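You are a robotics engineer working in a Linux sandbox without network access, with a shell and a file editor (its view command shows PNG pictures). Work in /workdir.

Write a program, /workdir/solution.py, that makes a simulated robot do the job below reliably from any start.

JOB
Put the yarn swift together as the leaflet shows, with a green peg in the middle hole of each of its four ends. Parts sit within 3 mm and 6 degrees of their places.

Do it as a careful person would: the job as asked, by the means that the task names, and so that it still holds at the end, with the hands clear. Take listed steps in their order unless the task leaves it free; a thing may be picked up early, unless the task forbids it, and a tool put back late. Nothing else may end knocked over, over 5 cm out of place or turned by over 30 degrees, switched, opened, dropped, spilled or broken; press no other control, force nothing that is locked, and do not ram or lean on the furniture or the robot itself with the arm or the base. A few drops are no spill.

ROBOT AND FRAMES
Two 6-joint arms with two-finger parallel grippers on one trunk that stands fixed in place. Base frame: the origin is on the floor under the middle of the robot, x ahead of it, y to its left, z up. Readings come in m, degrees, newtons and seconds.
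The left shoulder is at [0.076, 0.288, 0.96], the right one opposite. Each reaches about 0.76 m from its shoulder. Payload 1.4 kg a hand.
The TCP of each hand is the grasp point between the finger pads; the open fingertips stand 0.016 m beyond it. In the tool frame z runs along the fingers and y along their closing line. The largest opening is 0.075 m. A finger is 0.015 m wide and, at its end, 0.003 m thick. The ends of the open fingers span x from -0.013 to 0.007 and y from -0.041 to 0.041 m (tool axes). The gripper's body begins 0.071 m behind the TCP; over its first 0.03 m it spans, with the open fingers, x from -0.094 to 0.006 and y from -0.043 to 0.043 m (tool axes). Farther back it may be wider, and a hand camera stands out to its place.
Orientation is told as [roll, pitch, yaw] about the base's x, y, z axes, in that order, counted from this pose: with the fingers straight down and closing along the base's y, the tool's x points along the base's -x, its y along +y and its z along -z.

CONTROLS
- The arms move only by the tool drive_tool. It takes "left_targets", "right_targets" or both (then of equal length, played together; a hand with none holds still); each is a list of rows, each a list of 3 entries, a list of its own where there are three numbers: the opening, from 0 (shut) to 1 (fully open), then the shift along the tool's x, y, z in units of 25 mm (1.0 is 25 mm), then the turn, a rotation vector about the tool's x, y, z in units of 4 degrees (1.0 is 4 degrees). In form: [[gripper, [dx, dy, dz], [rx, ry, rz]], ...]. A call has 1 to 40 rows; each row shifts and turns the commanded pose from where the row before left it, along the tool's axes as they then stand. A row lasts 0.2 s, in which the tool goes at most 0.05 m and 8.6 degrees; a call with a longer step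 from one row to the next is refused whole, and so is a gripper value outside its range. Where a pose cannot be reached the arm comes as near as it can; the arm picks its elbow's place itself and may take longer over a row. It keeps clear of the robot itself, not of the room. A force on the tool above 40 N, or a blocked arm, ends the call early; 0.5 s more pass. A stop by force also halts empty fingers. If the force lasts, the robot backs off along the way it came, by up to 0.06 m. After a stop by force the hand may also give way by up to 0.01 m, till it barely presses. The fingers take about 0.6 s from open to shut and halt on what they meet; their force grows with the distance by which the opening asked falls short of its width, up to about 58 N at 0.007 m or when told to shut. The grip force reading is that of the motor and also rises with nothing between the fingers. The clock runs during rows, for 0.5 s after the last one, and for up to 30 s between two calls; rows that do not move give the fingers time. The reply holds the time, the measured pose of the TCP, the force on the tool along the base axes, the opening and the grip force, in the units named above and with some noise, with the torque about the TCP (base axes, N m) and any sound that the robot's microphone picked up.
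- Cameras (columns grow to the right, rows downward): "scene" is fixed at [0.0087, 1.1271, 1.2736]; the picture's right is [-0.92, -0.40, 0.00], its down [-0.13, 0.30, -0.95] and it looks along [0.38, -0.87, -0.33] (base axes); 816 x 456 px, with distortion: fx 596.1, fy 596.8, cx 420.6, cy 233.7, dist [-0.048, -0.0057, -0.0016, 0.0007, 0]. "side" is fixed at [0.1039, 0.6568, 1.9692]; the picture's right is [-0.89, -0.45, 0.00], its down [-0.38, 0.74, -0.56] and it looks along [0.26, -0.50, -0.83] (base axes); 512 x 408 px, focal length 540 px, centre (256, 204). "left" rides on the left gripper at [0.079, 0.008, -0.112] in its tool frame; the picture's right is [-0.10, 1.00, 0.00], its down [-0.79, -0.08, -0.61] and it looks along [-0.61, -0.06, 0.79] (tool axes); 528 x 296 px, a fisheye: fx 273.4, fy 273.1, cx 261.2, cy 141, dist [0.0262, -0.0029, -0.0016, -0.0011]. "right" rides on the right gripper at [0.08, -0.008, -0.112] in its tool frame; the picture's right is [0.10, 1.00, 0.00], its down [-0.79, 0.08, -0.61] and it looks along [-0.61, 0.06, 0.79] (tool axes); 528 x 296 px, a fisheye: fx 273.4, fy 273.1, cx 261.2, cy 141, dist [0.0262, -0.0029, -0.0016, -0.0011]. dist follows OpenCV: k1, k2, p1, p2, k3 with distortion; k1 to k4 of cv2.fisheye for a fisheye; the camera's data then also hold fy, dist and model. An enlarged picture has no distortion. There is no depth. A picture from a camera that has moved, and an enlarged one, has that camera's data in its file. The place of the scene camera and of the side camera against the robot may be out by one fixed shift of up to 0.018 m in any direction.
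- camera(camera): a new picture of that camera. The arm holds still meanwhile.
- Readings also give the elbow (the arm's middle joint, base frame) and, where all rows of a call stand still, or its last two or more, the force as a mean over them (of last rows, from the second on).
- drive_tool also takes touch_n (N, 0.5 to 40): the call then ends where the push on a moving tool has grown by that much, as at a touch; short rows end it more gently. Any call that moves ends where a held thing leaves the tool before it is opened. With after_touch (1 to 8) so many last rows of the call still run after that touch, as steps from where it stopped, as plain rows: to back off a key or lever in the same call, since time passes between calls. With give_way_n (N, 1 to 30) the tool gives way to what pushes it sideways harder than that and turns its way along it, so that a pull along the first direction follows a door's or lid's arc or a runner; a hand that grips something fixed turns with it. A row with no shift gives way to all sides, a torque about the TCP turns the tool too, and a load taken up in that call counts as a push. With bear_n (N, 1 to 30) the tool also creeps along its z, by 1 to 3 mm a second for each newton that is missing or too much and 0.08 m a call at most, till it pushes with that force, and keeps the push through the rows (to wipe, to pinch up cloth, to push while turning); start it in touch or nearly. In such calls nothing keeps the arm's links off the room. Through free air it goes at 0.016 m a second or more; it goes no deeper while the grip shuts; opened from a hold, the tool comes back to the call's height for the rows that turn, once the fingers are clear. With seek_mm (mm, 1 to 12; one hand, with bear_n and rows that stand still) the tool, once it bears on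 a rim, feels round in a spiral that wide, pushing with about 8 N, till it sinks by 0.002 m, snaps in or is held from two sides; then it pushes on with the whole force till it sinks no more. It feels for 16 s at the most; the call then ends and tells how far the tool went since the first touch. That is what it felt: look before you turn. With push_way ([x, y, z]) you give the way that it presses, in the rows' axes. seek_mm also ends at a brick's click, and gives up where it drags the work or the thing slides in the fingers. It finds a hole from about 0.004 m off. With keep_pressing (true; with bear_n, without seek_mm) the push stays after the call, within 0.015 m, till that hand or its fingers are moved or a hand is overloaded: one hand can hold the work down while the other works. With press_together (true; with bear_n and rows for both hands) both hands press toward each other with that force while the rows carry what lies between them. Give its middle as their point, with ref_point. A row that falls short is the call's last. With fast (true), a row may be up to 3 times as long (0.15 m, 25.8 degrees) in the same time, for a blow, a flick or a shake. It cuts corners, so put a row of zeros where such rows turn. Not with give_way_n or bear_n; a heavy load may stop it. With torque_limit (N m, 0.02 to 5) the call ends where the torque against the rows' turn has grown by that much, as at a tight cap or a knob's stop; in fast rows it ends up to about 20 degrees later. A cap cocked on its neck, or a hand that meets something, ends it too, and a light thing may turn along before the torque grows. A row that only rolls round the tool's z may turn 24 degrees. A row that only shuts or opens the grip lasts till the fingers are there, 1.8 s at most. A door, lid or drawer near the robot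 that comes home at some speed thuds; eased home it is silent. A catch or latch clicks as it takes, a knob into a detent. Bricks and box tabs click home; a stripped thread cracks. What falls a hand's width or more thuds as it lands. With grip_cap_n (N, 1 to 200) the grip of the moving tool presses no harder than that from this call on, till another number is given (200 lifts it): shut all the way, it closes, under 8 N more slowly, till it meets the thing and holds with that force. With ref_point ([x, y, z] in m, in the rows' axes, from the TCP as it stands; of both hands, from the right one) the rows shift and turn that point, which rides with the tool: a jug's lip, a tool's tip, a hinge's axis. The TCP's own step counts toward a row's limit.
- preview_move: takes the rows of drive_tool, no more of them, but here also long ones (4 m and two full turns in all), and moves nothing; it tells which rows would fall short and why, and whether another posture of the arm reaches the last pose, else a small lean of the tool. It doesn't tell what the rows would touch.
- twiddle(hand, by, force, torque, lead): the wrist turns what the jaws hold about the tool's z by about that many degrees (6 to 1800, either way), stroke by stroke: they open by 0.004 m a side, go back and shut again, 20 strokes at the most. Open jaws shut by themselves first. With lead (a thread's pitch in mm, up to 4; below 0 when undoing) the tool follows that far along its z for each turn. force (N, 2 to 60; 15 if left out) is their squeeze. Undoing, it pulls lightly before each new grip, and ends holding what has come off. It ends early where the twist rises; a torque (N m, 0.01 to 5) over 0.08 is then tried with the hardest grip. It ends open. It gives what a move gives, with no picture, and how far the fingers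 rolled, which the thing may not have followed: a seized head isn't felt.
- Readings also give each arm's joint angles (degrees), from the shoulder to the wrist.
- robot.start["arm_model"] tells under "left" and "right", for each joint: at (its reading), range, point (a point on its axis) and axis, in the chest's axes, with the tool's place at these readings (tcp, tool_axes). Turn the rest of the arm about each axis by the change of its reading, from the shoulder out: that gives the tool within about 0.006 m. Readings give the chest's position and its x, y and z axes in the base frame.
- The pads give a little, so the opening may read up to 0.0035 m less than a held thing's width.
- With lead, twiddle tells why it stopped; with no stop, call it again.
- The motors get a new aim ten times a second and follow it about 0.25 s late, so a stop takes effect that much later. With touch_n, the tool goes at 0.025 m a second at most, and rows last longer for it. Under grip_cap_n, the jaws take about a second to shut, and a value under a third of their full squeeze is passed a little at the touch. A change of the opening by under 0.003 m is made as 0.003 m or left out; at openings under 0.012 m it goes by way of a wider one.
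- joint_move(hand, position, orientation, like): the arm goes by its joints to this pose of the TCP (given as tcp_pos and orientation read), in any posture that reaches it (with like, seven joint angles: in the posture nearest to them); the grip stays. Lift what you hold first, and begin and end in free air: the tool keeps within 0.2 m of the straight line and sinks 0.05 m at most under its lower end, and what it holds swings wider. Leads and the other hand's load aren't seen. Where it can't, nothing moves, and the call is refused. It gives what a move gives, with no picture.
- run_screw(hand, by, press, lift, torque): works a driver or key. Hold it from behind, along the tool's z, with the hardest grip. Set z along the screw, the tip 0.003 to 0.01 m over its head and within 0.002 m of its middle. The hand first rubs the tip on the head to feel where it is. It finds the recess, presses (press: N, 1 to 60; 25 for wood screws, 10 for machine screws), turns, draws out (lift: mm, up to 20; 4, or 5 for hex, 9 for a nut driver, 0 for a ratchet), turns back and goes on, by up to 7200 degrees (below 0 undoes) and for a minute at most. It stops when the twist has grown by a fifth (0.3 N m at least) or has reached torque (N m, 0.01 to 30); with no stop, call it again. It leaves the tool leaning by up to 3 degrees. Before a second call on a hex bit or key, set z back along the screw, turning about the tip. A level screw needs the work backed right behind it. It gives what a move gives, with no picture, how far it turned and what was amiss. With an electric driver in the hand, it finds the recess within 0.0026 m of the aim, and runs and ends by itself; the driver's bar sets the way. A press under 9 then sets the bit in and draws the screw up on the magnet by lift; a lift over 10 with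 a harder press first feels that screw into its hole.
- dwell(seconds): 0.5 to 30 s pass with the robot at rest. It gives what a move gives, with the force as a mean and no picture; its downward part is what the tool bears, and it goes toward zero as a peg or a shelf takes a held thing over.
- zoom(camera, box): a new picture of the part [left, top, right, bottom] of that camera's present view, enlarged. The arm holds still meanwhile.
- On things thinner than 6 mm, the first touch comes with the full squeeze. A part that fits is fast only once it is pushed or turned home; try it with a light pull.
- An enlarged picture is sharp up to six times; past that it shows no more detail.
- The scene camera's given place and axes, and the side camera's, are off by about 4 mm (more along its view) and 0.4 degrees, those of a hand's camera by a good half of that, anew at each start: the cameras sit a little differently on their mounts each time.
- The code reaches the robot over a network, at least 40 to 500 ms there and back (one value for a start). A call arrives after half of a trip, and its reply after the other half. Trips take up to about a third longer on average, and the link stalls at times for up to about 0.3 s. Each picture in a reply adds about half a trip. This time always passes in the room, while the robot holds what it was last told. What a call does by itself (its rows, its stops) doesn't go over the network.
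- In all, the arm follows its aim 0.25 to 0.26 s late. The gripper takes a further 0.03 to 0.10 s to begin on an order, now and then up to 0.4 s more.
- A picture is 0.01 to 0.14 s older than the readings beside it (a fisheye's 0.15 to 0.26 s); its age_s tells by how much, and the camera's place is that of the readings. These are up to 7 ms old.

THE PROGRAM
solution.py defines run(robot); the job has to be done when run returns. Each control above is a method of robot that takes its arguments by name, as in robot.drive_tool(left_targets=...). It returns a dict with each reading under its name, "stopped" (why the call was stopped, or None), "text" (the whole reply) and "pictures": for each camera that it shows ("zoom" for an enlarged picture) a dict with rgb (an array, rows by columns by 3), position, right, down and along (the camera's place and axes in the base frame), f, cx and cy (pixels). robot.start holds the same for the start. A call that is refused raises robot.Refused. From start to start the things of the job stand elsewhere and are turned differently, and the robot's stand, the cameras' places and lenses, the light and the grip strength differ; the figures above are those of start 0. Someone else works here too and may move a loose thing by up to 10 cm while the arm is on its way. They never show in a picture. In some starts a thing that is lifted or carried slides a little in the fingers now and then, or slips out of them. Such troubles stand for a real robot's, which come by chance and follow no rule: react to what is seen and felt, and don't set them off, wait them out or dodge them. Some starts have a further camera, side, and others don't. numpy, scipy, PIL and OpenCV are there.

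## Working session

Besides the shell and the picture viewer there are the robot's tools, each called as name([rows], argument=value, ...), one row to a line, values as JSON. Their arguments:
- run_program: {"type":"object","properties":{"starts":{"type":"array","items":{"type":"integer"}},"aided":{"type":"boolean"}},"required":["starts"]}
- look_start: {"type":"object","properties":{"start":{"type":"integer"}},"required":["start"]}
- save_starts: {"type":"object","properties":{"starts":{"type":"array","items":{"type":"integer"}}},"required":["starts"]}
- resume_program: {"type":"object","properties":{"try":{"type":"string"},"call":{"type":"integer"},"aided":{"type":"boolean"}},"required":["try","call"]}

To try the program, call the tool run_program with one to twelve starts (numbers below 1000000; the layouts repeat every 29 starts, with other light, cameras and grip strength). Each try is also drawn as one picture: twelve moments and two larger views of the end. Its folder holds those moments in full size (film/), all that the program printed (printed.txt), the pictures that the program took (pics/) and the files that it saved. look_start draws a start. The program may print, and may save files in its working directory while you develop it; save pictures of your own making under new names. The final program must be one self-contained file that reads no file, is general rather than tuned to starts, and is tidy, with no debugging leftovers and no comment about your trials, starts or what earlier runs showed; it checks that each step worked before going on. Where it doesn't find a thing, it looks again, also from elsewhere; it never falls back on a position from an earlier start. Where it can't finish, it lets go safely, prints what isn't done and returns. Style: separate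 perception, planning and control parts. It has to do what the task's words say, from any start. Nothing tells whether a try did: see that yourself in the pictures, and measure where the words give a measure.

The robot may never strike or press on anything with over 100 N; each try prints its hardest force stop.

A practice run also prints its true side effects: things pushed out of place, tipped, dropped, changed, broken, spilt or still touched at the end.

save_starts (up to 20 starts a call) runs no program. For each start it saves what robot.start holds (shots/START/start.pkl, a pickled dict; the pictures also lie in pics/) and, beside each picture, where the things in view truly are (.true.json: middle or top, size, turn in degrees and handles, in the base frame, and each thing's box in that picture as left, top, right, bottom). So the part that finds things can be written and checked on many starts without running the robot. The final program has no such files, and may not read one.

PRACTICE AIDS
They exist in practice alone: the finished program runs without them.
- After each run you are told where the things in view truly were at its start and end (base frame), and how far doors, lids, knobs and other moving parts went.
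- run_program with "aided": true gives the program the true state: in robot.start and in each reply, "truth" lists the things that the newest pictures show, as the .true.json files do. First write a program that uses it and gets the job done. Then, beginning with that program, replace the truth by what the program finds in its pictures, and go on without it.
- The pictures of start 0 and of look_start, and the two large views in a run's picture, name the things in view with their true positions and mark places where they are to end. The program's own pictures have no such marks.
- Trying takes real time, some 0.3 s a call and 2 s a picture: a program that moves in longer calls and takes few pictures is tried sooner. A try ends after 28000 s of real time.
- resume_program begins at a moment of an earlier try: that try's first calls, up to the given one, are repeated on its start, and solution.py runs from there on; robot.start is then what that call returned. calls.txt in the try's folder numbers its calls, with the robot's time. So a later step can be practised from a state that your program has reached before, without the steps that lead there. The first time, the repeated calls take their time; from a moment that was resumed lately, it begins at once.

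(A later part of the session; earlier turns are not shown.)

```bash
cd /workdir && cat src/c_planning.py src/d_control.py dev/z_debug.py
```

```text
# ======================================================================================
# Planning
# ======================================================================================

SIDES = {"left": 1, "right": -1}
PEG_HOLE = HOLE_OFFSETS[1]
DISC_SEAT = (BAR_HEIGHT + DISC_HEIGHT) / 2
ARM_SEAT = BAR_HEIGHT + DISC_HEIGHT
SHIFTING_COST = 15.0    # what it takes to be worth moving the base before building on it


@dataclass
class Grip:
    """A way to hold a part."""
    tool: np.ndarray    # the tool's pose in the part's frame
    width: float
    opening: float      # of the fingers on the way to the part and away from it
    depth: float        # how far the fingertips reach down past the part's top
    cost: float


@dataclass
class Transfer:
    """How one hand takes a part, turned by spin about its axis, and sets it down again."""
    side: str
    grip: Grip
    spin: float
    seat_spin: float
    cost: float


def grip_at(x, tip_height, tilt):
    """The tool pose whose lowest fingertip corner is at this height."""
    drop = 0.016 * np.cos(np.radians(tilt)) + 0.005 * np.sin(np.radians(tilt))
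    return shift(x, 0, tip_height + drop) @ pointing(tilt)


def grips_for(shape):
    """The grips that suit a part, and the turns about its axis that leave it the same."""
    if shape is DISC:
        return [Grip(grip_at(-0.012 * np.sin(np.radians(tilt)) - 0.002, -0.0035, tilt), 2 * DISC_RADIUS, 0.066,
                     0.01, (tilt / 12)**2) for tilt in (5, 15, 25, 35, 42)], range(0, 360, 15)
    if shape.colour == GREEN:
        return [Grip(grip_at(0.0, PEG_LENGTH - depth, tilt), 2 * PEG_RADIUS, 0.04, depth,
                     ((tilt - 15) / 10)**2 + 100 * (0.05 - depth))
                for tilt in (10, 20, 28, 35, 42) for depth in (0.05, 0.03)], range(0, 360, 15)
    return [Grip(grip_at(-offset, -0.0045, tilt), BAR_WIDTH, 0.052, 0.014,
                 ((tilt - 15) / 9)**2 + 700 * (offset - 0.048))
            for tilt in (5, 15, 25, 35) for offset in (0.048, 0.065)], (0, 180)


def nearest_gap(points, things):
    return min([item.shape.distance(carry(inverse(item.pose), points)).min() for item in things], default=1.0)


def reach_cost(margin):
    return np.where(margin > 2, np.maximum(38 - margin, 0)**2 / 30, np.inf)


def crowding_cost(tool, opening, things):
    fingers, body = (carry(tool, points) for points in gripper_points(opening))
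    raised_things = [item for item in things if item.shape is not BOARD]
    gap = min(nearest_gap(fingers, raised_things), nearest_gap(body, things) - 0.005,
              body[:, 2].min() - TABLE - 0.005)
    return 2000 * max(0.0, 0.012 - gap) if gap > 0 else 100 - 5000 * gap


def best_spin(arm, poses, grip, spins, things):
    """The cheapest way to have the tool at a part in the first pose, and go on to the others: cost and spin."""
    tools = np.array([[pose @ turn("z", spin) @ grip.tool for spin in spins] for pose in poses])
    costs = reach_cost(np.minimum(arm.margin(tools), arm.margin(raised(tools, 0.05))).min(axis=0))
    costs = costs + 0.02 * abs(arm.read_joints(tools[0])[0][:, 5])
    best = (np.inf, 0.0)
    for k in np.argsort(costs):
        if costs[k] < best[0]:
            best = min(best, (costs[k] + crowding_cost(tools[0, k], grip.opening, things), spins[k]))
    return best


def plan_transfer(arms, item, seats, things):
    """The easiest way for one hand to bring the item to the first seat and on to the others, or None."""
    grips, spins = grips_for(item.shape)
    plans = []
    for arm, grip in itertools.product(arms, grips):
        (take, spin), (put, seat_spin) = (best_spin(arm, poses, grip, spins, things) for poses in ([item.pose], seats))
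        plans.append(Transfer(arm.side, grip, spin, seat_spin, take + put + grip.cost))
    best = min(plans, key=lambda plan: plan.cost)
    return best if np.isfinite(best.cost) else None


def footprint(half_length, step=0.02):
    """Points around a bar that lies along x."""
    xs = np.linspace(-half_length, half_length, round(2 * half_length / step) + 1)
    return np.array([(x, y, 0) for x in xs for y in (-BAR_WIDTH / 2, BAR_WIDTH / 2)])


def site_costs(sites, bar_arm, peg_arm, boards, loose):
    """What it would cost to build the swift with its base at each of these poses."""
    def cheapest(arm, seats, shape, spins):
        costs = [reach_cost(arm.margin(raised(seats @ turn("z", spin) @ grip.tool, 0.04))) + grip.cost
                 for grip in grips_for(shape)[0] for spin in spins]
        return np.min(costs, axis=0)

    costs = sum(2 * cheapest(bar_arm, sites @ level(0, 0, ARM_SEAT, yaw), FOOT, (0, 180)) for yaw in (0, 90))
    for yaw in range(0, 360, 90):
        holes = (sites @ turn("z", yaw) @ shift(PEG_HOLE, 0, ARM_SEAT + BAR_HEIGHT / 2))[:, :3, 3]
        away = holes - ARM_ROOT[peg_arm.side]
        seats = np.tile(np.eye(4), (len(sites), 1, 1))
        seats[:, :3, 3] = holes
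        seats[:, :3, :3] = Rotation.from_rotvec(np.outer(np.arctan2(away[:, 1], away[:, 0]), UP)).as_matrix()
        costs = costs + cheapest(peg_arm, seats, PEG, (0,))
    bar = footprint(FOOT_LENGTH / 2)
    cross = np.r_[bar, carry(turn("z", 90), bar)]
    feet = (cross @ sites[:, :3, :3].transpose(0, 2, 1) + sites[:, None, :3, 3]).reshape(-1, 3)
    gaps = [np.ones(len(feet))]
    for item in boards + loose:
        feet[:, 2] = item.place[2] - 0.002 * (item.shape is BOARD)
        gaps.append(item.shape.distance(carry(inverse(item.pose), feet)) - 0.02 * (item.shape is DISC))
    gap = np.min(gaps, axis=0).reshape(len(sites), -1).min(axis=1)
    return costs + np.where(gap > 0.012, 1000 * np.maximum(0.03 - gap, 0), np.inf)


def plan_site(arms, scene):
    """Where to build: the base's own pose, or a pose between the boards that suits both arms."""
    base, boards = scene.things["base"], scene.boards()
    loose = scene.besides("base", *BOARDS)
    bar_arm, peg_arm = sorted(arms, key=lambda arm: -SIDES[arm.side] * scene.things["cross foot"].place[1])
    rim = np.concatenate([carry(board.pose, board.shape.edges["point"]) for board in boards])
    table = cv2.convexHull(rim[:, :2].astype(np.float32))
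    sites = np.array([level(x, y, TABLE + BAR_HEIGHT / 2, yaw)
                      for x in np.arange(0.3, 0.66, 0.015) for y in np.arange(-0.27, 0.28, 0.015)
                      if cv2.pointPolygonTest(table, (x, y), True) > 0.115 for yaw in range(0, 180, 15)])
    costs = site_costs(np.r_[base.pose[None], sites], bar_arm, peg_arm, boards, loose)
    best = (costs[0], None)
    for k in np.argsort(costs[1:])[:40]:
        if costs[k + 1] + SHIFTING_COST < best[0]:
            transfer = plan_transfer(arms, base, [sites[k]], scene.besides("base"))
            if transfer:
                best = min(best, (costs[k + 1] + SHIFTING_COST + 0.2 * transfer.cost, k), key=lambda pair: pair[0])
    return base.pose if best[1] is None else sites[best[1]]


def overview(arm, point, swing=0.0, distance=0.45):
    """A tool pose from which the hand's camera has the surroundings of the point in clear view."""
    away = np.subtract(point[:2], ARM_ROOT[arm.side][:2])
    yaw = np.degrees(np.arctan2(away[1], away[0])) + swing
    poses = np.array([level(*point[:2], TABLE, yaw) @ pointing(tilt) @ turn("y", -18) @ shift(z=-distance)
                      @ turn("y", 18) @ shift(-0.079, 0, 0.112) for tilt in (10, 0, 20, -10, 30, 40, 50)])
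    return poses[np.argmax(np.minimum(arm.margin(poses), 15))]


def blend(side, start, end, shares):
    """Poses on the straight line between two, turning as the joints would."""
    first, last = joints_of(side, np.array([start, end]))[0]
    poses = [forward(side, first + share * (last - first)) for share in shares]
    return [rigid(pose[:3, :3], start[:3, 3] + share * (end - start)[:3, 3]) for pose, share in zip(poses, shares)]


def plan_route(arm, start, goal, opening, load, things):
    """Waypoints to the goal: straight if the way is free, else as little higher as needed."""
    points = np.concatenate([*gripper_points(opening), load])

    def gap(poses):
        return nearest_gap(np.concatenate([carry(pose, points) for pose in poses]), things)

    needed = min(0.018, 0.9 * gap([start]), 0.9 * gap([goal]))
    for lift in np.arange(0.0, 0.2, 0.02):
        height = min(start[2, 3], goal[2, 3]) + lift
        first, last = (raised(pose, max(0.0, height - pose[2, 3])) for pose in (start, goal))
        if gap(blend(arm.side, first, last, np.linspace(0, 1, 25))) >= needed:
            break
    return [first, last, goal]


# ======================================================================================
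# Control
# ======================================================================================

ROW_SHIFT, ROW_TURN, ROWS_PER_CALL = 0.025, 4.0, 40
LARGEST_LAG = spread(12, 25, 3, 3)
WIDE_VIEW = np.radians([-41, -31, 41, 31])


class Mishap(Exception):
    """A step went wrong in a way that calls for a fresh look and another go."""


class SwiftLost(Mishap):
    """The swift is not where it was last seen."""


class Hand:
    """One arm with its gripper and camera; all poses are true ones, as far as they are known."""

    def __init__(self, robot, side):
        self.robot, self.side, self.arm = robot, side, ArmModel(side)
        self._note(robot.start)
        shot = robot.start["pictures"][side]
        self.focal, self.centre, self.size = shot["f"], (shot["cx"], shot["cy"]), shot["rgb"].shape[1::-1]
        self.mount = self.told_mount = inverse(self.read) @ camera_pose(shot)
        self.aim, self.order = self.read, min(1.0, self.opening / FULL_OPENING)
        self.lag, self.gains = np.zeros(6), None

    def _note(self, reply):
        angles = reply[f"{self.side}_orientation"]
        self.read = rigid(Rotation.from_euler("xyz", angles, degrees=True).as_matrix() @ FINGERS_DOWN,
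                          reply[f"{self.side}_tcp_pos"])
        self.opening = reply[f"{self.side}_gripper_width"]

    @property
    def pose(self):
        return self.arm.true_pose(self.read)

    def _drive(self, aims, **options):
        """Sends the commanded pose through the aims."""
        aims = [self.aim, *aims, aims[-1]]
        steps = [untwist(inverse(first) @ second) for first, second in zip(aims, aims[1:])]
        rows = [[self.order, (step[:3] / ROW_SHIFT).tolist(), (np.degrees(step[3:]) / ROW_TURN).tolist()]
                for step in steps]
        for first in range(0, len(rows), ROWS_PER_CALL):
            reply = self.robot.drive_tool(**{f"{self.side}_targets": rows[first:first + ROWS_PER_CALL]}, **options)
            self._note(reply)
            if reply["stopped"]:
                self.aim = self.read
                raise Mishap(f"the {self.side} hand was stopped ({reply['stopped']})")
        self.aim = aims[-1]

    def _glide(self, waypoints, pace):
        """Rows' aims through the waypoints, easing in and out of each leg."""
        aims, start = [], self.aim
        for end in waypoints:
            joints = joints_of(self.side, np.array([start, end]))[0]
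            distance, angle = apart(start, end)
            count = int(np.ceil(max(distance / pace, angle / 4, np.ptp(joints, axis=0).max() / 4.5) - 0.01))
            shares = (1 - np.cos(np.pi * np.arange(1, count) / max(count, 1))) / 2
            aims += blend(self.side, start, end, shares) + [end] * (count > 0)
            start = end
        return aims or [start]

    def move(self, *waypoints, pace=0.025):
        """Goes through free air; ends within a few millimetres of the last waypoint."""
        for _ in range(2):
            self._drive(self._glide([self.arm.read_pose(pose) for pose in waypoints], pace))
            if np.all(abs(sway_between(self.read, self.aim)) < LARGEST_LAG):
                return
            self.aim, waypoints = self.read, waypoints[-1:]     # the robot has cut a row short

    def nudge(self, *waypoints, pace=0.008, touching=False):
        """Goes through poses nearby, making up for what the arm trails its command by in free air."""
        if not touching:
            self.lag = np.clip(sway_between(self.read, self.aim), -2 * LARGEST_LAG, 2 * LARGEST_LAG)
        goals = [self.arm.read_pose(pose) for pose in waypoints]
        self._drive(self._glide([swayed(goal[:3, 3], self.lag) @ goal for goal in goals], pace))

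    def give(self, point):
        """The motion by which the soft arm yields to one newton that pushes up at the point."""
        joints, tip = joints_of(self.side, self.read)[0], self.pose[:3, 3]
        slopes = np.array([sway_between(self.read, forward(self.side, joints + 0.01 * step)) for step in np.eye(6)])
        slopes /= np.radians(0.01)
        return slopes.T @ (slopes @ np.r_[UP, np.cross(point - tip, UP)] / JOINT_STIFFNESS)

    def press(self, point, force):
        """Pushes straight down at the point with about this force, and lets up again."""
        low = swayed(self.aim[:3, 3], -force * self.give(point)) @ self.aim
        self._drive(blend(self.side, self.aim, low, [0.2, 0.4, 0.6, 0.8, 1, 1, 1, 0.6, 0.3, 0]))

    def set_opening(self, opening):
        self.order = opening / FULL_OPENING
        self._drive([self.aim] * 3)

    def wait(self, seconds):
        self._note(self.robot.dwell(seconds=seconds))

    def view_of(self, points):
        """The angles, left, top, right and bottom, within which the camera sees the points."""
        local = carry(inverse(self.pose @ self.mount), points)
        angles = unit(local[:, :2]) * np.arctan2(np.hypot(local[:, 0], local[:, 1]), local[:, 2])[:, None]
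        return np.r_[angles.min(axis=0) - 0.05, angles.max(axis=0) + 0.05]

    def picture(self, reckoning, view):
        box = np.clip(view * self.focal + np.tile(self.centre, 2), 0, np.tile(self.size, 2))
        shot = self.robot.zoom(camera=self.side, box=[int(edge) for edge in box])["pictures"]["zoom"]
        self.read = camera_pose(shot) @ inverse(self.told_mount)
        picture = Picture(shot, self.mount, *reckoning.expect(self.arm, self.read), self.opening, self.gains)
        self.gains = picture.gains
        return picture

    def recentre(self, offset):
        """Takes in that the camera shows the middle of the jaws this far along the tool's y."""
        self.mount = shift(y=-offset) @ self.mount
        self.arm.errors[13] += 1000 * offset




# ---- development tracing (not part of the final program)
import pickle as _pickle, time as _time, traceback as _tb, io as _io, base64 as _b64, zlib as _zl
_LOG = open("trace.txt", "w")
_REC, _LOOKS = [], {}
_STATE = dict(call=0, t=0.0, last={})
def _p(*a): print(*a, file=_LOG, flush=True)
def _f(v, n=1): return "[" + " ".join(f"{x:.{n}f}" for x in np.ravel(v)) + "]"
def _d(a, b):
    e = untwist(inverse(a) @ b); return _f(e[:3] * 1000) + _f(np.degrees(e[3:]))
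class _Robot:
    def __init__(self, robot): self._r, self.start, self.Refused = robot, robot.start, robot.Refused
    def __getattr__(self, name):
        def call(**kw):
            r = getattr(self._r, name)(**kw)
            _STATE["call"] += 1; _STATE["t"] = r.get("time_s", _STATE["t"]); _STATE["last"] = r
            keep = {k: v for k, v in r.items() if k not in ("pictures", "text", "arm_model")}
            keep["pictures"] = {c: {k: v for k, v in p.items() if k != "rgb"} for c, p in (r.get("pictures") or {}).items()}
            _REC.append((name, kw, keep))
            for line in r.get("text", "").splitlines():
                if "sound" in line or "heard" in line or "stopped" in line or "short" in line: _p("   !!", _STATE["call"], line[:200])
            return r
        return call
def _dumps(obj):
    names = {id(v): k for k, v in globals().items() if isinstance(v, Shape) or isinstance(v, type) and v.__module__ == Shape.__module__}
    class P(_pickle.Pickler):
        def persistent_id(s, o): return "robot" if isinstance(o, _Robot) else names.get(id(o))
    f = _io.BytesIO(); P(f, 4).dump(obj); return _zl.compress(f.getvalue())
def _loads(blob, robot):
    class U(_pickle.Unpickler):
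        def persistent_load(s, k): return robot if k == "robot" else globals()[k]
    return U(_io.BytesIO(_zl.decompress(blob))).load()
def _wrap(cls, name, before=None, after=None):
    inner = getattr(cls, name)
    def outer(self, *a, **k):
        if before: before(self, *a, **k)
        out = inner(self, *a, **k)
        if after: after(self, out, *a, **k)
        return out
    setattr(cls, name, outer)
_SHORT = {"one board": "B1", "other board": "B2", "base": "ba", "cross foot": "ft", "lower arm": "lo", "upper arm": "up", "disc": "di",
          "first peg": "p1", "second peg": "p2", "third peg": "p3", "fourth peg": "p4"}
_TRUE = {"base": "swift base", "cross foot": "dark cross foot", "disc": "bearing disc", "lower arm": "swift arm", "upper arm": "swift arm"}
def _off(name, item):
    c = [t["centre"][:2] for t in _STATE["last"].get("truth") or [] if t["name"].endswith(_TRUE.get(name) or ("yarn peg" if "peg" in name else "board"))]
    return min((item.place[:2] - np.array(x) for x in c), key=np.linalg.norm) * 1000 if c else None
def _mis(self, step):
    m = Misfit.of(self.scene.things[step.name], self.seat(step))
    return f"h{1000 * m.height:.1f} m{_f(1000 * (turn('z', 180 - yaw_of(self.hand.pose))[:2, :2] @ m.miss))} l{m.lean:.1f} t{m.twist:.1f}"
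def _looked(self, seen, *a, **k):
    th, step = self.scene.things, _STATE.get("step")
    s = " ".join(f"{_SHORT.get(n, n)}{min(99, th[n].support * 100):.0f}" for n in th if n in seen)
    offs = [o for o in (_off(n, th[n]) for n in seen) if o is not None]
    if offs: s += " W" + _f(np.median(offs, axis=0), 0)
    if step and step.name in seen and self.scene.swift is not None:
        if self.load or k.get("unsure"): s += " " + _mis(self, step)
        if self.load and step.name in PEGS: s += f" above{1000 * Misfit.of(th[step.name], self.level_seat(step)).height:.1f}"
        if self.load and apart(self.load.pose, inverse(self.load.plan.grip.tool))[1] > 2.5: s += " hand" + _d(inverse(self.load.plan.grip.tool), self.load.pose)
        if not self.load and not k.get("unsure") and "plan" in _STATE: s += " grasp" + _d(th[step.name].pose, self.hand.pose @ inverse(_STATE["plan"].grip.tool))
    if "lower arm" in self.scene.built and abs(self.scene.spin) > 1: s += f" spin{self.scene.spin:.1f}"
    if k.get("swift_lost"): s += " SWIFT" + _f(self.scene.swift[:2, 3], 3) + f"y{yaw_of(self.scene.swift):.0f}"
    if k.get("missing"):
        s += "\n      " + " ".join(f"{_SHORT[n]}{_f(th[n].place, 3)}y{yaw_of(th[n].pose):.0f}l{lean_of(th[n].pose):.1f}" for n in k["missing"] if n in th)
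    _p(f"  #{_STATE['call']} {self.hand.side[0]} {s}")
def _looking(self, *a, **k): _LOOKS[_STATE["call"] + 1] = _dumps((self, a, k, _STATE.get("step")))
_wrap(Workplace, "look", before=_looking, after=_looked)
def _taking(self, name, plan, *a, **k):
    _STATE["plan"] = plan
    _p(f"TAKE {name} #{_STATE['call']} t={_STATE['t']} {plan.side} tilt {lean_of(plan.grip.tool):.0f} x{plan.grip.tool[0,3]*1000:.0f} spins {plan.spin} {plan.seat_spin} cost {plan.cost:.0f} at {_f(self.scene.things[name].place, 3)}")
_wrap(Builder, "take", before=_taking)
def _performing(self, step):
    _STATE.update(step=step); _STATE.pop("plan", None)
    if step.name not in self.scene.built:
        _LOOKS[-_STATE["call"]] = _dumps((self, (), {}, step))
        _p(f"STEP {step.name} #{_STATE['call']} seat {_f(self.seat(step)[:3,3],3)} yaw {yaw_of(self.seat(step)):.0f} errors", *[_f(a.errors[:6]) for a in self.arms])
_wrap(Builder, "perform", before=_performing)
for _n in ("search", "search_swift", "survey", "dive", "sink", "ease_in", "let_go", "recover", "lose"):
    _wrap(Builder, _n, before=lambda self, *a, _n=_n, **k: _p("   >", _n, *[_f(1000 * x) if isinstance(x, np.ndarray) else x for x in a if not isinstance(x, Step)]))
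_wrap(Hand, "press", after=lambda self, out, point, force: _p(f"    press {force:.0f}"))
_wrap(Hand, "nudge", after=lambda self, out, *a, **k: _p(f"     nudge err{_f((self.pose - a[-1])[:3, 3] * 1000)} lag{_f(self.lag[:3] * 1000)} F{_f(_STATE['last'][self.side + '_force'], 0)} w{self.opening*1000:.1f}"))
_wrap(Hand, "set_opening", after=lambda self, out, o: _p(f"     jaw {o*1000:.0f} -> {self.opening*1000:.1f}"))
def print(*a, _print=print, **k):
    _print(*a, **k)
    if "file" not in k: _p("SAID", *a)
_run, _RESUME = run, None
def run(robot):
    t0 = _time.time(); wrapped = _Robot(robot)
    if _RESUME:
        state = _loads(_b64.b64decode(_RESUME), wrapped)[0]
        Builder.__init__ = lambda self, robot: vars(self).update(vars(state))
    try: _run(wrapped)
    except Exception:
        _p(_tb.format_exc()); raise
    finally:
        _p(f"END real {_time.time() - t0:.0f}s cpu {_time.process_time():.0f}s calls {_STATE['call']}")
        _pickle.dump(dict(start=robot.start, calls=_REC, looks=_LOOKS), open("rec.pkl", "wb"))
```

```bash
cd /workdir && cat dev/tr.sh && grep -v nudge runs/023_start0/trace.txt | cut -c1-170 | sed -n '1,60p'
```

```text
#!/bin/sh
# tr.sh START [from-pattern] : newest trace of a start
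f=$(ls -d /workdir/runs/*_start$1 | tail -1)/trace.txt
sed -n "/${2:-.}/,\$p" $f | grep -v -E "^ +(nudge|jaw)" | cut -c1-${3:-150}
   > survey
  #3 r B199 ba95 p199 p298 p392 di99 W[6 -2]
      B1[0.521 -0.375 0.746]y5l0.0 ba[0.506 -0.010 0.749]y-13l0.1 p1[0.425 -0.424 0.764]y1l0.5 p2[0.516 -0.315 0.764]y0l0.3 p3[0.416 -0.325 0.764]y0l0.6 di[0.659 -0.292 0
  #6 l ba98 B296 ft94 lo99 up88 W[-4 6]
      B2[0.499 0.279 0.746]y-13l0.1 ft[0.484 0.201 0.763]y-13l0.1 lo[0.501 0.279 0.763]y-13l0.1 up[0.519 0.357 0.763]y-13l0.1
  #9 r ba92 p294 p399 di99 W[7 5]
      
  #12 l ba63 ft99 lo92 up99 p499 W[-4 7]
      p4[0.537 -0.422 0.759]y0l0.5
STEP base #12 seat [0.450 -0.030 0.749] yaw 0 errors [0.4 0.2 0.4 1.1 0.5 -0.7] [0.7 -0.6 0.2 -1.4 -0.5 2.0]
TAKE base #12 t=30.1 left tilt 15 x-48 spins 0 0 cost 1 at [0.495 -0.001 0.748]
     jaw 52 -> 52.0
  #15 l ba89 ft88 W[-0 6] grasp[1.0 3.0 68.2][0.4 -0.1 -1.0]
  #17 l ba83 ft96 W[-0 6] grasp[0.8 -0.2 27.0][0.2 0.1 -0.2]
  #19 l ba85 W[2 5] grasp[-2.0 -0.4 0.6][0.0 -0.2 -0.2]
  #21 l ba99 W[-4 8] grasp[3.4 -0.7 -3.2][-0.0 0.4 0.0]
  #23 l ba99 W[-4 8] grasp[-1.0 1.4 -7.7][0.3 1.0 0.1]
  #25 l ba99 W[-4 7] grasp[1.8 1.1 1.3][0.0 -0.2 0.2]
  #27 l ba99 W[-5 7] grasp[-0.6 0.7 -0.7][0.1 0.1 0.2]
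     jaw 0 -> 33.3
  #30 l ba99 ft99 W[-3 7] h31.8 m[27.6 40.2] l1.3 t11.3
  #32 l ba99 W[-3 5] h27.3 m[-3.4 1.8] l0.9 t0.1
  #34 l ba99 W[-4 5] h6.3 m[0.3 -0.2] l0.1 t0.2
  #36 l ba99 W[-3 5] h2.7 m[0.8 -1.0] l0.3 t0.1
  #38 l ba99 W[-3 5] h2.4 m[0.9 -1.0] l0.3 t0.1
  #40 l ba99 W[-3 6] h2.1 m[1.1 -0.4] l0.3 t0.0
  #42 l ba98 W[-3 5] h1.8 m[0.9 -0.8] l0.3 t0.0
   > let_go
     jaw 52 -> 52.2
  #46 l ba99 W[-4 5] h1.0 m[0.4 -0.7] l0.4 t0.2
STEP cross foot #46 seat [0.450 -0.031 0.749] yaw 90 errors [0.7 0.4 0.7 0.9 0.4 -1.4] [0.7 -0.7 0.2 -1.4 -0.5 1.9]
TAKE cross foot #46 t=69.5 left tilt 15 x-48 spins 0 180 cost 2 at [0.483 0.203 0.763]
     jaw 52 -> 52.4
  #49 l ft99 lo99 up99 W[-6 8] grasp[3.5 -1.1 65.4][0.0 -0.1 0.4]
  #51 l ft99 lo98 up99 W[-7 8] grasp[0.5 0.7 32.6][-0.2 -0.7 0.0]
  #53 l ft99 lo99 up98 W[-7 7] grasp[-0.7 0.9 -2.1][-0.1 0.4 -0.3]
  #55 l ft99 lo99 up98 W[-7 7] grasp[0.2 1.3 -2.4][0.1 0.1 0.2]
  #57 l ft99 lo96 up98 W[-7 7] grasp[-0.5 -0.3 -1.5][-0.2 0.1 -0.2]
     jaw 0 -> 33.1
  #60 l ft99 lo98 up99 W[-7 7] h47.4 m[-25.6 234.3] l1.2 t77.6
   !! 61 stopped in row 4 (left hand): the held thing left the tool; the commanded pose is now the measured one
SAID Trying again: the left hand was stopped (stopped in row 4 (left hand): the held thing left the tool; the commanded pose is now the measured one).
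   > recover
   > lose cross foot [474.7 200.7 834.8]
     jaw 52 -> 52.0
   > search cross foot
  #65 l lo72 up98 ft97 W[-6 7] grasp[-35.0 -3.3 214.0][-0.0 5.2 0.1]
      ft[0.464 0.206 0.763]y-13l0.1
TAKE cross foot #65 t=96.0 left tilt 15 x-48 spins 0 180 cost 2 at [0.464 0.206 0.763]
     jaw 52 -> 52.0
  #68 l lo97 up99 ft99 W[-6 7] grasp[1.0 -0.4 65.6][0.1 0.0 -0.2]
  #70 l lo94 up99 ft99 W[-6 7] grasp[0.1 0.3 28.1][0.0 -0.0 0.0]
  #72 l lo99 up98 ft99 W[-7 7] grasp[0.4 0.4 1.2][-0.0 -0.1 0.1]
     jaw 0 -> 33.1
  #75 l lo95 up99 ft99 W[-7 7] h46.7 m[-47.4 234.4] l1.4 t76.3
  #77 l ba89 ft98 W[-3 2] h73.1 m[-7.6 -43.3] l0.7 t0.4
  #79 l ba99 ft98 W[-2 2] h61.9 m[2.9 -1.1] l0.2 t0.5
  #81 l ba99 ft99 W[-3 2] h52.1 m[-0.8 -0.6] l0.3 t0.2
  #83 l ba99 ft99 W[-3 2] h52.3 m[-1.4 -0.4] l0.2 t0.2
  #85 l ba99 ft99 W[-3 2] h55.6 m[-0.7 0.7] l0.2 t0.2
```

```bash
cd /workdir && grep -n "STEP\|TAKE\|SAID\|END\|>" runs/023_start0/trace.txt | cut -c1-170
```

```text
1:   > survey
10:STEP base #12 seat [0.450 -0.030 0.749] yaw 0 errors [0.4 0.2 0.4 1.1 0.5 -0.7] [0.7 -0.6 0.2 -1.4 -0.5 2.0]
11:TAKE base #12 t=30.1 left tilt 15 x-48 spins 0 0 cost 1 at [0.495 -0.001 0.748]
12:     jaw 52 -> 52.0
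26:     jaw 0 -> 33.3
40:   > let_go
41:     jaw 52 -> 52.2
43:STEP cross foot #46 seat [0.450 -0.031 0.749] yaw 90 errors [0.7 0.4 0.7 0.9 0.4 -1.4] [0.7 -0.7 0.2 -1.4 -0.5 1.9]
44:TAKE cross foot #46 t=69.5 left tilt 15 x-48 spins 0 180 cost 2 at [0.483 0.203 0.763]
45:     jaw 52 -> 52.4
55:     jaw 0 -> 33.1
58:SAID Trying again: the left hand was stopped (stopped in row 4 (left hand): the held thing left the tool; the commanded pose is now the measured one).
59:   > recover
60:   > lose cross foot [474.7 200.7 834.8]
61:     jaw 52 -> 52.0
62:   > search cross foot
65:TAKE cross foot #65 t=96.0 left tilt 15 x-48 spins 0 180 cost 2 at [0.464 0.206 0.763]
66:     jaw 52 -> 52.0
72:     jaw 0 -> 33.1
85:   > dive [0.0 0.0]
94:   > sink
102:   > let_go
103:     jaw 52 -> 52.2
105:STEP disc #105 seat [0.451 -0.036 0.764] yaw 0 errors [0.7 0.5 -0.1 1.6 0.4 -1.3] [0.6 -0.7 0.2 -1.4 -0.5 2.1]
106:TAKE disc #105 t=145.2 right tilt 35 x-9 spins 345 45 cost 24 at [0.658 -0.279 0.752]
107:     jaw 66 -> 66.1
113:     jaw 0 -> 46.3
124:   > dive [0.0 0.0]
137:   > sink
143:   > let_go
144:     jaw 66 -> 66.1
146:STEP lower arm #146 seat [0.455 -0.031 0.779] yaw 0 errors [1.0 0.6 -0.1 1.6 0.4 -1.3] [0.9 -0.5 0.6 -1.9 -0.5 2.1]
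147:TAKE lower arm #146 t=198.8 left tilt 15 x-48 spins 0 0 cost 1 at [0.498 0.281 0.763]
148:     jaw 52 -> 52.2
154:     jaw 0 -> 33.3
161:   > dive [0.0 0.0]
180:   > dive [0.0 0.0]
193:   > sink
199:   > let_go
200:     jaw 52 -> 52.4
202:STEP upper arm #201 seat [0.454 -0.029 0.780] yaw 91 errors [1.0 0.5 -0.1 1.7 0.5 -1.4] [0.9 -0.5 0.6 -1.8 -0.6 2.0]
203:TAKE upper arm #201 t=262.9 left tilt 25 x-48 spins 0 180 cost 3 at [0.516 0.360 0.763]
204:     jaw 52 -> 52.4
210:     jaw 0 -> 33.1
217:   > dive [0.0 0.0]
238:   > dive [0.0 0.0]
255:   > dive [0.0 0.0]
272:   > dive [0.0 0.0]
281:   > dive [0.0 0.0]
304:   > dive [0.0 0.0]
317:   > dive [0.0 0.0]
332:   > dive [-0.8 0.7]
339:   > sink
343:   > let_go
344:     jaw 52 -> 52.2
346:STEP second peg #337 seat [0.455 0.079 0.788] yaw 91 errors [1.1 0.5 0.0 1.6 0.5 -1.4] [1.0 -0.5 0.6 -1.9 -0.6 2.0]
347:TAKE second peg #337 t=402.7 right tilt 28 x0 spins 0 315 cost 2 at [0.517 -0.305 0.764]
348:     jaw 40 -> 40.1
354:     jaw 0 -> 14.8
363:   > dive [0.0 0.0]
368:   > ease_in
374:   > let_go
375:     jaw 40 -> 39.8
377:STEP third peg #368 seat [0.352 -0.029 0.788] yaw 0 errors [1.1 0.7 -0.2 1.7 0.5 -1.5] [1.0 -0.1 0.2 -1.8 -0.6 2.0]
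378:TAKE third peg #368 t=447.3 right tilt 20 x0 spins 0 45 cost 0 at [0.419 -0.317 0.764]
379:     jaw 40 -> 39.8
389:     jaw 0 -> 14.8
406:   > dive [0.0 0.0]
413:   > ease_in
417:   > let_go
418:     jaw 40 -> 39.8
420:STEP first peg #410 seat [0.562 -0.030 0.788] yaw -0 errors [1.1 0.7 -0.2 1.7 0.5 -1.5] [1.1 -0.1 0.2 -1.8 -0.5 2.0]
421:TAKE first peg #410 t=498.3 right tilt 35 x0 spins 345 30 cost 4 at [0.431 -0.416 0.764]
422:     jaw 40 -> 39.8
430:     jaw 0 -> 14.8
443:   > dive [0.0 0.0]
454:   > ease_in
462:   > let_go
463:     jaw 40 -> 40.0
465:STEP fourth peg #454 seat [0.462 -0.134 0.788] yaw 92 errors [1.2 0.7 -0.2 1.7 0.5 -1.5] [1.1 -0.0 0.1 -1.8 -0.5 2.1]
466:TAKE fourth peg #454 t=549.1 right tilt 20 x0 spins 345 285 cost 0 at [0.530 -0.403 0.764]
467:     jaw 40 -> 40.0
477:     jaw 0 -> 14.9
484:   > dive [0.0 0.0]
489:   > ease_in
493:   > let_go
494:     jaw 40 -> 40.0
497:   > search_swift
499:   > lose first peg [563.9 -26.4 788.0]
500:STEP first peg #489 seat [0.564 -0.026 0.788] yaw 2 errors [1.1 0.7 -0.2 1.7 0.5 -1.5] [1.1 -0.1 0.2 -1.9 -0.6 2.0]
501:   > search first peg
504:TAKE first peg #491 t=601.9 right tilt 42 x0 spins 30 15 cost 8 at [0.591 -0.010 0.764]
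505:     jaw 40 -> 40.0
507:   > lose first peg [591.3 -10.2 764.4]
508:SAID Trying again: the first peg is not where it was.
509:   > recover
510:   > search first peg
513:TAKE first peg #498 t=613.5 right tilt 42 x0 spins 15 15 cost 8 at [0.586 -0.012 0.765]
514:     jaw 40 -> 40.0
516:   > lose first peg [585.8 -11.4 764.5]
517:SAID Trying again: the first peg is not where it was.
518:   > recover
519:   > search first peg
522:TAKE first peg #505 t=625.1 right tilt 42 x0 spins 15 15 cost 8 at [0.586 -0.013 0.765]
523:     jaw 40 -> 40.0
525:   > lose first peg [585.7 -12.5 764.8]
526:SAID Trying again: the first peg is not where it was.
527:   > recover
528:   > search first peg
531:TAKE first peg #512 t=636.8 right tilt 42 x0 spins 15 15 cost 8 at [0.586 -0.012 0.764]
532:     jaw 40 -> 40.0
534:   > lose first peg [586.6 -11.9 764.3]
535:SAID Trying again: the first peg is not where it was.
536:   > recover
537:   > search first peg
540:TAKE first peg #519 t=648.4 right tilt 42 x0 spins 15 15 cost 8 at [0.587 -0.013 0.764]
541:     jaw 40 -> 40.0
543:   > lose first peg [586.8 -12.4 764.4]
544:SAID Trying again: the first peg is not where it was.
545:   > recover
546:   > search first peg
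549:TAKE first peg #526 t=660.1 right tilt 42 x0 spins 15 15 cost 8 at [0.587 -0.013 0.765]
550:     jaw 40 -> 40.0
552:   > lose first peg [586.7 -12.1 764.9]
553:SAID Trying again: the first peg is not where it was.
554:   > recover
555:   > search first peg
558:TAKE first peg #533 t=672.2 right tilt 42 x0 spins 15 15 cost 8 at [0.586 -0.013 0.764]
559:     jaw 40 -> 40.0
561:   > lose first peg [586.7 -12.8 764.1]
562:SAID Trying again: the first peg is not where it was.
563:   > recover
564:   > search first peg
567:TAKE first peg #540 t=683.6 right tilt 42 x0 spins 15 15 cost 8 at [0.585 -0.013 0.765]
568:     jaw 40 -> 40.0
570:   > lose first peg [585.5 -12.8 764.9]
571:SAID Trying again: the first peg is not where it was.
572:   > recover
573:   > search first peg
576:TAKE first peg #547 t=695.5 right tilt 42 x0 spins 30 15 cost 8 at [0.586 -0.012 0.764]
577:     jaw 40 -> 40.0
581:   > lose first peg [578.1 -17.0 765.7]
582:SAID Trying again: the first peg is not where it was.
583:   > recover
584:   > search first peg
587:TAKE first peg #556 t=709.2 right tilt 42 x0 spins 30 15 cost 8 at [0.587 -0.010 0.764]
588:     jaw 40 -> 40.0
590:   > lose first peg [587.5 -10.5 764.5]
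591:SAID Trying again: the first peg is not where it was.
592:   > recover
593:SAID Not finished: the first peg does not sit in its place.
594:END real 1163s cpu 111s calls 562
```

```bash
cd /workdir && cat src/a_geometry.py
```

```text
"""Builds the yarn swift: base, cross foot, bearing disc, two arms, four pegs.

Every part is located by fitting its edge model to a hand camera's picture. The part in
the hand and the place where it belongs are measured in the same picture, so the arm's own
errors drop out. Lengths are in metres, angles in degrees unless a name says otherwise.
"""
import copy
import itertools
from dataclasses import dataclass, field, replace

import cv2
import numpy as np
from scipy.linalg import block_diag
from scipy.spatial.transform import Rotation

# ======================================================================================
# Geometry
# ======================================================================================

UP = np.array([0.0, 0.0, 1.0])
FINGERS_DOWN = np.diag([-1.0, 1.0, -1.0])


def rigid(rotation=np.eye(3), position=(0.0, 0.0, 0.0)):
    pose = np.eye(4)
    pose[:3, :3], pose[:3, 3] = rotation, position
    return pose


def inverse(pose):
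    return np.linalg.inv(pose)


def carry(pose, points):
    """The points, given in the pose's frame, in the frame that the pose is given in."""
    return np.asarray(points, float) @ pose[:3, :3].T + pose[:3, 3]


def shift(x=0.0, y=0.0, z=0.0):
    return rigid(position=(x, y, z))


def turn(axis, degrees):
    vector = np.zeros(3)
    vector["xyz".index(axis)] = np.radians(degrees)
    return rigid(cv2.Rodrigues(vector)[0])


def twist(vector):
    """The pose made of a shift (first three entries) and a rotation vector in radians."""
    return rigid(cv2.Rodrigues(np.asarray(vector[3:], float))[0], vector[:3])


def untwist(pose):
    return np.r_[pose[:3, 3], Rotation.from_matrix(pose[:3, :3]).as_rotvec()]


def swayed(pivot, vector):
    """The motion that shifts the pivot and turns about it, along the room's axes."""
    return shift(*pivot) @ twist(vector) @ shift(*-pivot)


def sway_between(first, second):
    return np.r_[second[:3, 3] - first[:3, 3], untwist(second @ inverse(first))[3:]]


def level(x, y, z, yaw=0.0):
    return shift(x, y, z) @ turn("z", yaw)


def raised(pose, height):
    return shift(z=height) @ pose


def pointing(tilt):
    """A tool frame whose fingers lean from straight down toward +x by tilt."""
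    return turn("y", -tilt) @ rigid(FINGERS_DOWN)


def yaw_of(pose):
    return np.degrees(np.arctan2(pose[1, 0], pose[0, 0]))


def lean_of(pose):
    """The angle between the pose's z axis and the vertical, either way up."""
    return np.degrees(np.arccos(min(1.0, abs(pose[2, 2]))))


def wrap(angle, period=360.0):
    return (angle + period / 2) % period - period / 2


def unit(vectors):
    vectors = np.asarray(vectors, float)
    return vectors / (np.linalg.norm(vectors, axis=-1, keepdims=True) + 1e-12)


def apart(first, second):
    """Distance and angle between two poses."""
    step = untwist(inverse(first) @ second)
    return np.linalg.norm(step[:3]), np.degrees(np.linalg.norm(step[3:]))


def spread(xy, z, lean, yaw):
    """Standard deviations of a pose, from millimetres and degrees."""
    return np.r_[np.r_[np.ones(2) * xy, z] / 1000, np.radians(np.r_[np.ones(2) * lean, yaw])]


# ======================================================================================
# The robot
# ======================================================================================

ARM_ROOT = {"left": np.array([0.06, 0.3, 0.96]), "right": np.array([0.06, -0.3, 0.96])}
SHOULDER_OUT, UPPER_ARM, FOREARM, WRIST_DROP = 0.02, 0.264, (0.245, 0.06), 0.074
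TCP_FROM_WRIST = np.array([-0.044, 0.0, -0.1662])
JOINT_RANGE = np.array([[-140, 140], [-48, 118], [16, 175], [-88, 88], [-88, 88], [-118, 118]])
JOINT_STIFFNESS = np.array([160, 160, 160, 30, 30, 30])     # newton metres a radian
FULL_OPENING = 0.075


def forward(side, joints):
    """The tool pose at these joint angles: swing, shoulder, elbow, pitch, roll, twist."""
    swing, shoulder, elbow, pitch, roll, spin = joints
    return (level(*ARM_ROOT[side], swing) @ shift(SHOULDER_OUT) @ turn("y", shoulder)
            @ shift(z=UPPER_ARM) @ turn("y", elbow - 90) @ shift(FOREARM[0], 0, FOREARM[1])
            @ turn("y", pitch - 90) @ shift(z=-WRIST_DROP) @ turn("x", roll) @ turn("z", spin)
            @ rigid(FINGERS_DOWN, TCP_FROM_WRIST))


def joints_of(side, poses):
    """Joint angles for one or many tool poses, and how far each is from a stretched arm."""
    hand = poses[..., :3, :3] @ FINGERS_DOWN
    wrist = poses[..., :3, 3] - hand @ TCP_FROM_WRIST - ARM_ROOT[side]
    swing = np.arctan2(wrist[..., 1], wrist[..., 0])
    c, s = np.cos(swing), np.sin(swing)
    outward = c[..., None] * hand[..., 0, :] + s[..., None] * hand[..., 1, :]
    across = c[..., None] * hand[..., 1, :] - s[..., None] * hand[..., 0, :]
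    slope = np.arctan2(outward[..., 2], hand[..., 2, 2])
    roll = np.arcsin(np.clip(-across[..., 2], -1, 1))
    spin = np.arctan2(across[..., 0], across[..., 1])
    out = np.hypot(wrist[..., 0], wrist[..., 1]) - SHOULDER_OUT + WRIST_DROP * np.sin(slope)
    up = wrist[..., 2] + WRIST_DROP * np.cos(slope)
    span, forearm = np.hypot(out, up), np.hypot(*FOREARM)
    bend = np.arccos(np.clip((span**2 - UPPER_ARM**2 - forearm**2) / (2 * UPPER_ARM * forearm), -1, 1))
    shoulder = np.arctan2(out, up) - np.arctan2(forearm * np.sin(bend), UPPER_ARM + forearm * np.cos(bend))
    elbow = bend + np.arctan2(FOREARM[1], FOREARM[0])
    joints = np.stack([swing, shoulder, elbow, np.pi + slope - shoulder - elbow, roll, spin], axis=-1)
    return np.degrees(joints), UPPER_ARM + forearm - span


class ArmModel:
    """An arm's kinematics and its errors, as far as its camera has revealed them.

    The errors are six lasting joint offsets, six that come and go with the posture (degrees),
    and a shift of the tool (millimetres).
    """

    def __init__(self, side):
        self.side, self.errors = side, np.zeros(15)

    def true_pose(self, read, change=0.0):
        errors = self.errors + change
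        joints = joints_of(self.side, read)[0] + errors[:6] + errors[6:12]
        return forward(self.side, joints) @ shift(*errors[12:] / 1000)

    def read_joints(self, poses):
        joints, slack = joints_of(self.side, np.asarray(poses) @ shift(*-self.errors[12:] / 1000))
        return joints - self.errors[:6] - self.errors[6:12], slack

    def read_pose(self, pose):
        return forward(self.side, self.read_joints(pose)[0])

    def margin(self, poses):
        """The room left at each pose: degrees to a joint's stop, or millimetres of stretch."""
        joints, slack = self.read_joints(poses)
        room = np.minimum(joints - JOINT_RANGE[:, 0], JOINT_RANGE[:, 1] - joints)
        return np.minimum(room.min(axis=-1), 1000 * slack)

    def sensitivity(self, read):
        """How the tool's true pose changes with each of the errors."""
        pose = self.true_pose(read)
        return np.array([sway_between(pose, self.true_pose(read, 0.01 * step)) / 0.01 for step in np.eye(15)]).T


# A finger's cross-sections along the tool's z: (z, rear x, front x, thickness).
FINGER_SECTIONS = [(0.016, -0.013, 0.005, 0.003), (0.0, -0.022, 0.006, 0.007),
                   (-0.02, -0.036, 0.006, 0.014), (-0.058, -0.08, 0.006, 0.029),
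                   (-0.075, -0.094, 0.006, 0.029)]
PALM = ((-0.094, -0.048, -0.2), (0.006, 0.048, -0.064))


def corners(low, high):
    return np.array(list(itertools.product(*zip(low, high))), float)


def gripper_hulls(opening):
    """Convex pieces of the gripper in the tool frame, each as its corner points."""
    hulls = [corners(*PALM)]
    for sign in (-1, 1):
        rings = [[(x, sign * (opening / 2 + y), z) for x in (rear, front) for y in (0, thick)]
                 for z, rear, front, thick in FINGER_SECTIONS]
        hulls += [np.array(a + b) for a, b in zip(rings, rings[1:])]
    return hulls


def gripper_points(opening):
    """Points on the fingers, and on the palm, wrist and camera, in the tool frame."""
    z, rear, front, thick = np.array(FINGER_SECTIONS[::-1]).T
    fingers = [(x, sign * (opening / 2 + y), height)
               for height in np.arange(0.016, -0.07, -0.006) for sign in (-1, 1)
               for x in np.linspace(np.interp(height, z, rear), np.interp(height, z, front), 5)
               for y in (0, np.interp(height, z, thick))]
    palm = itertools.product(np.linspace(-0.094, 0.006, 7), np.linspace(-0.048, 0.048, 7),
                             np.linspace(-0.27, -0.064, 10))
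    camera = itertools.product(np.linspace(0.02, 0.096, 6), (-0.022, 0, 0.022), (-0.128, -0.112, -0.096))
    return np.array(fingers), np.array(list(palm) + list(camera))


# ======================================================================================
# The parts
# ======================================================================================

TABLE = 0.74
BAR_WIDTH, BAR_HEIGHT, NOTCH_WIDTH, NOTCH_BEVEL = 0.034, 0.018, 0.0346, 0.0015
FOOT_LENGTH, ARM_LENGTH = 0.24, 0.32
BORE_RADIUS, HOLE_RADIUS, HOLE_OFFSETS = 0.0053, 0.005, (0.07, 0.105, 0.14)
PIN_RADIUS, PIN_TOP, PIN_BEVEL = 0.005, 0.051, 0.002
DISC_RADIUS, DISC_HEIGHT, DISC_BEVEL = 0.024, 0.012, 0.001
PEG_RADIUS, PEG_LENGTH, TENON_RADIUS, TENON_LENGTH = 0.0079, 0.085, 0.0048, 0.017
BOARD_SIZE, RAIL_TOP, SOCKET_TOP = (0.33, 0.25, 0.006), 0.014, 0.024

WOOD, DARK, GREEN, WHITE, SLATE, STEEL = range(6)
EDGE = np.dtype([("point", float, 3), ("tangent", float, 3), ("face", float, 3),
                 ("other_face", float, 3), ("colour", int), ("hole", bool), ("kind", int)])


def edge_samples(points, tangents, face, other_face, colour, hole=False):
    """Points along an edge between two faces; edges between like faces are of one kind."""
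    samples = np.zeros(len(points), EDGE)
    for name, value in zip(EDGE.names, (points, tangents, face, other_face, colour, hole)):
        samples[name] = value
    samples["kind"] = hash((colour, *np.round(np.r_[samples["face"][0], samples["other_face"][0]], 2)))
    return samples


def straight_edge(start, end, face, other_face, colour, spacing=0.002):
    start, run = np.asarray(start, float), np.subtract(end, start)
    count = max(1, round(np.linalg.norm(run) / spacing))
    shares = (np.arange(count)[:, None] + 0.5) / count
    return edge_samples(start + shares * run, unit(run), face, other_face, colour)


def round_edge(centre, radius, face, other_face, colour, hole=False):
    """A circle about z; each of its two faces is given as (radial, axial) normal."""
    count = int(np.clip(radius / (0.00015 if colour == GREEN else 0.00025), 20, 72))
    angles = (np.arange(count) + 0.5) * 2 * np.pi / count
    radial = np.c_[np.cos(angles), np.sin(angles), 0 * angles]
    normals = [unit(out * radial + up * UP) for out, up in (face, other_face)]
    return edge_samples(centre + radius * radial, np.cross(UP, radial), *normals, colour, hole)


def hole_rims(x, radius, bottom, top, colour):
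    return [round_edge((x, 0, z), radius, (0, way), (-1, 0), colour, hole=True)
            for z, way in ((bottom, -1), (top, 1))]


@dataclass(eq=False)
class Shape:
    """Sharp edges, and the solids (boxes, and cylinders about z) that a part is made of."""
    colour: int
    edges: np.ndarray
    boxes: list = field(default_factory=list)        # (low corner, high corner)
    cylinders: list = field(default_factory=list)    # (radius, bottom, top, colour)

    def bounds(self):
        return self.edges["point"].min(axis=0), self.edges["point"].max(axis=0)

    def outline(self, eye):
        """The edges, with the lines at which the cylinders curve out of sight."""
        pieces, distance = [self.edges], np.hypot(eye[0], eye[1])
        toward = unit([eye[0], eye[1], 0.0])
        for (radius, bottom, top, colour), sign in itertools.product(self.cylinders, (-1, 1)):
            if distance > radius:
                share = radius / distance
                out = share * toward + sign * np.sqrt(1 - share**2) * np.cross(UP, toward)
                pieces.append(straight_edge(radius * out + bottom * UP, radius * out + top * UP,
                                            unit(out + 0.2 * toward), unit(out - 0.2 * toward),
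                                            colour, spacing=0.001))
        return np.concatenate(pieces)

    def distance(self, points):
        """How far each point is from the part; below zero inside it."""
        gaps = [np.maximum(low - points, points - high) for low, high in self.boxes]
        gaps += [np.c_[np.hypot(points[:, 0], points[:, 1]) - radius,
                       np.maximum(bottom - points[:, 2], points[:, 2] - top)]
                 for radius, bottom, top, _ in self.cylinders]
        return np.min([np.linalg.norm(np.maximum(gap, 0), axis=1) + np.minimum(gap.max(axis=1), 0)
                       for gap in gaps], axis=0)

    def hides(self, points, eye):
        """Whether the sight line from each point to the eye passes through the part."""
        rays = eye - points
        rays[abs(rays) < 1e-9] = 1e-9
        hidden = np.zeros(len(points), bool)
        for low, high in self.boxes:
            a, b = (low - points) / rays, (high - points) / rays
            enter, leave = np.minimum(a, b).max(axis=1), np.maximum(a, b).min(axis=1)
            hidden |= (leave > np.maximum(enter, 0)) & (enter < 1)
        for radius, bottom, top, _ in self.cylinders:
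            square = (rays[:, :2]**2).sum(axis=1)
            middle = -(points[:, :2] * rays[:, :2]).sum(axis=1) / square
            half = middle**2 - ((points[:, :2]**2).sum(axis=1) - radius**2) / square
            root = np.sqrt(np.maximum(half, 0))
            a, b = (bottom - points[:, 2]) / rays[:, 2], (top - points[:, 2]) / rays[:, 2]
            enter = np.maximum(middle - root, np.minimum(a, b))
            leave = np.minimum(middle + root, np.maximum(a, b))
            hidden |= (half > 0) & (leave > np.maximum(enter, 0)) & (enter < 1)
        return hidden


def bar_shape(length, colour, notch_up, holes=(), pin=False):
    """A bar along x with a half-lap notch; the origin is the middle of the notch's floor."""
    w, h, n, b = BAR_WIDTH / 2, BAR_HEIGHT / 2, NOTCH_WIDTH / 2, NOTCH_BEVEL
    way, end = (1 if notch_up else -1), length / 2
    half = [(end, -h), (end, h), (n + b, h), (n, h - b), (n, 0)]
    profile = np.array([(x, 0, way * z) for x, z in half + [(-x, z) for x, z in half[::-1]]])
    runs = np.roll(profile, -1, axis=0) - profile
    normals = way * unit(np.cross((0, 1, 0), runs))
    edges, side = [], np.array([0, w, 0])
    for i, (point, run, normal) in enumerate(zip(profile, runs, normals)):
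        edges += [straight_edge(point + s * side, point + run + s * side, normal, (0, s, 0), colour)
                  for s in (-1, 1)]
        if point[2] != 0:
            edges.append(straight_edge(point - side, point + side, normals[i - 1], normal, colour))
    for x in holes:
        edges += hole_rims(x, HOLE_RADIUS, -h, h, colour) + hole_rims(-x, HOLE_RADIUS, -h, h, colour)
    cylinders = []
    if pin:
        cylinders = [(PIN_RADIUS, 0.0, PIN_TOP - PIN_BEVEL, STEEL)]
        edges += [round_edge((0, 0, PIN_TOP - PIN_BEVEL), PIN_RADIUS, (1, 1), (1, 0), STEEL),
                  round_edge((0, 0, PIN_TOP), PIN_RADIUS - PIN_BEVEL, (0, 1), (1, 1), STEEL)]
    else:
        edges += hole_rims(0.0, BORE_RADIUS, *sorted((0.0, -way * h)), colour)
    blocks = [(-end, end, -h, 0), (n + b, end, 0, h), (-end, -n - b, 0, h),
              (n, n + b, 0, h - b), (-n - b, -n, 0, h - b)]
    boxes = [(np.array([x0, -w, min(way * z0, way * z1)]), np.array([x1, w, max(way * z0, way * z1)]))
             for x0, x1, z0, z1 in blocks]
    return Shape(colour, np.concatenate(edges), boxes, cylinders)


def disc_shape():
    """The bearing disc about z; the origin is its middle."""
    h, b, edges = DISC_HEIGHT / 2, DISC_BEVEL, []
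    for way in (-1, 1):
        edges += [round_edge((0, 0, way * h), DISC_RADIUS - b, (0, way), (1, way), WHITE),
                  round_edge((0, 0, way * (h - b)), DISC_RADIUS, (1, way), (1, 0), WHITE),
                  round_edge((0, 0, way * (h - b)), BORE_RADIUS, (0, way), (-1, 0), WHITE, hole=True)]
    return Shape(WHITE, np.concatenate(edges), cylinders=[(DISC_RADIUS, b - h, h - b, WHITE)])


def peg_shape(tenon):
    """A peg along z; the origin is the middle of its shoulder, with the tenon below."""
    b, tip = 0.001, 0.0015
    edges = [round_edge((0, 0, PEG_LENGTH), PEG_RADIUS - b, (0, 1), (1, 1), GREEN),
             round_edge((0, 0, PEG_LENGTH - b), PEG_RADIUS, (1, 1), (1, 0), GREEN),
             round_edge((0, 0, 0), PEG_RADIUS, (0, -1), (1, 0), GREEN)]
    cylinders = [(PEG_RADIUS, 0.0, PEG_LENGTH - b, GREEN)]
    if tenon:
        edges += [round_edge((0, 0, tip - TENON_LENGTH), TENON_RADIUS, (1, -1), (1, 0), WOOD),
                  round_edge((0, 0, -TENON_LENGTH), TENON_RADIUS - tip, (0, -1), (1, -1), WOOD)]
        cylinders.append((TENON_RADIUS, tip - TENON_LENGTH, 0.0, WOOD))
    return Shape(GREEN, np.concatenate(edges), cylinders=cylinders)


def board_shape():
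    """The slate-coloured top of a parts board; the origin is its middle."""
    x, y = BOARD_SIZE[0] / 2, BOARD_SIZE[1] / 2
    ring = np.array([(x, y, 0), (-x, y, 0), (-x, -y, 0), (x, -y, 0)])
    edges = [straight_edge(a, b, UP, unit(0.1 * unit(a + b) - UP), SLATE, spacing=0.005)
             for a, b in zip(ring, np.roll(ring, -1, axis=0))]
    return Shape(SLATE, np.concatenate(edges), [(np.array([-x, -y, -BOARD_SIZE[2]]), np.array([x, y, -0.001]))])


BASE = bar_shape(FOOT_LENGTH, DARK, True, pin=True)
FOOT = bar_shape(FOOT_LENGTH, DARK, False)
LOWER_ARM = bar_shape(ARM_LENGTH, WOOD, True, HOLE_OFFSETS)
UPPER_ARM_BAR = bar_shape(ARM_LENGTH, WOOD, False, HOLE_OFFSETS)
DISC, BOARD = disc_shape(), board_shape()
PEG, SEATED_PEG = peg_shape(tenon=True), peg_shape(tenon=False)
PEGS_SWEEP = Shape(GREEN, SEATED_PEG.edges, cylinders=[(HOLE_OFFSETS[1] + PEG_RADIUS, 0.0, PEG_LENGTH, GREEN)])
```

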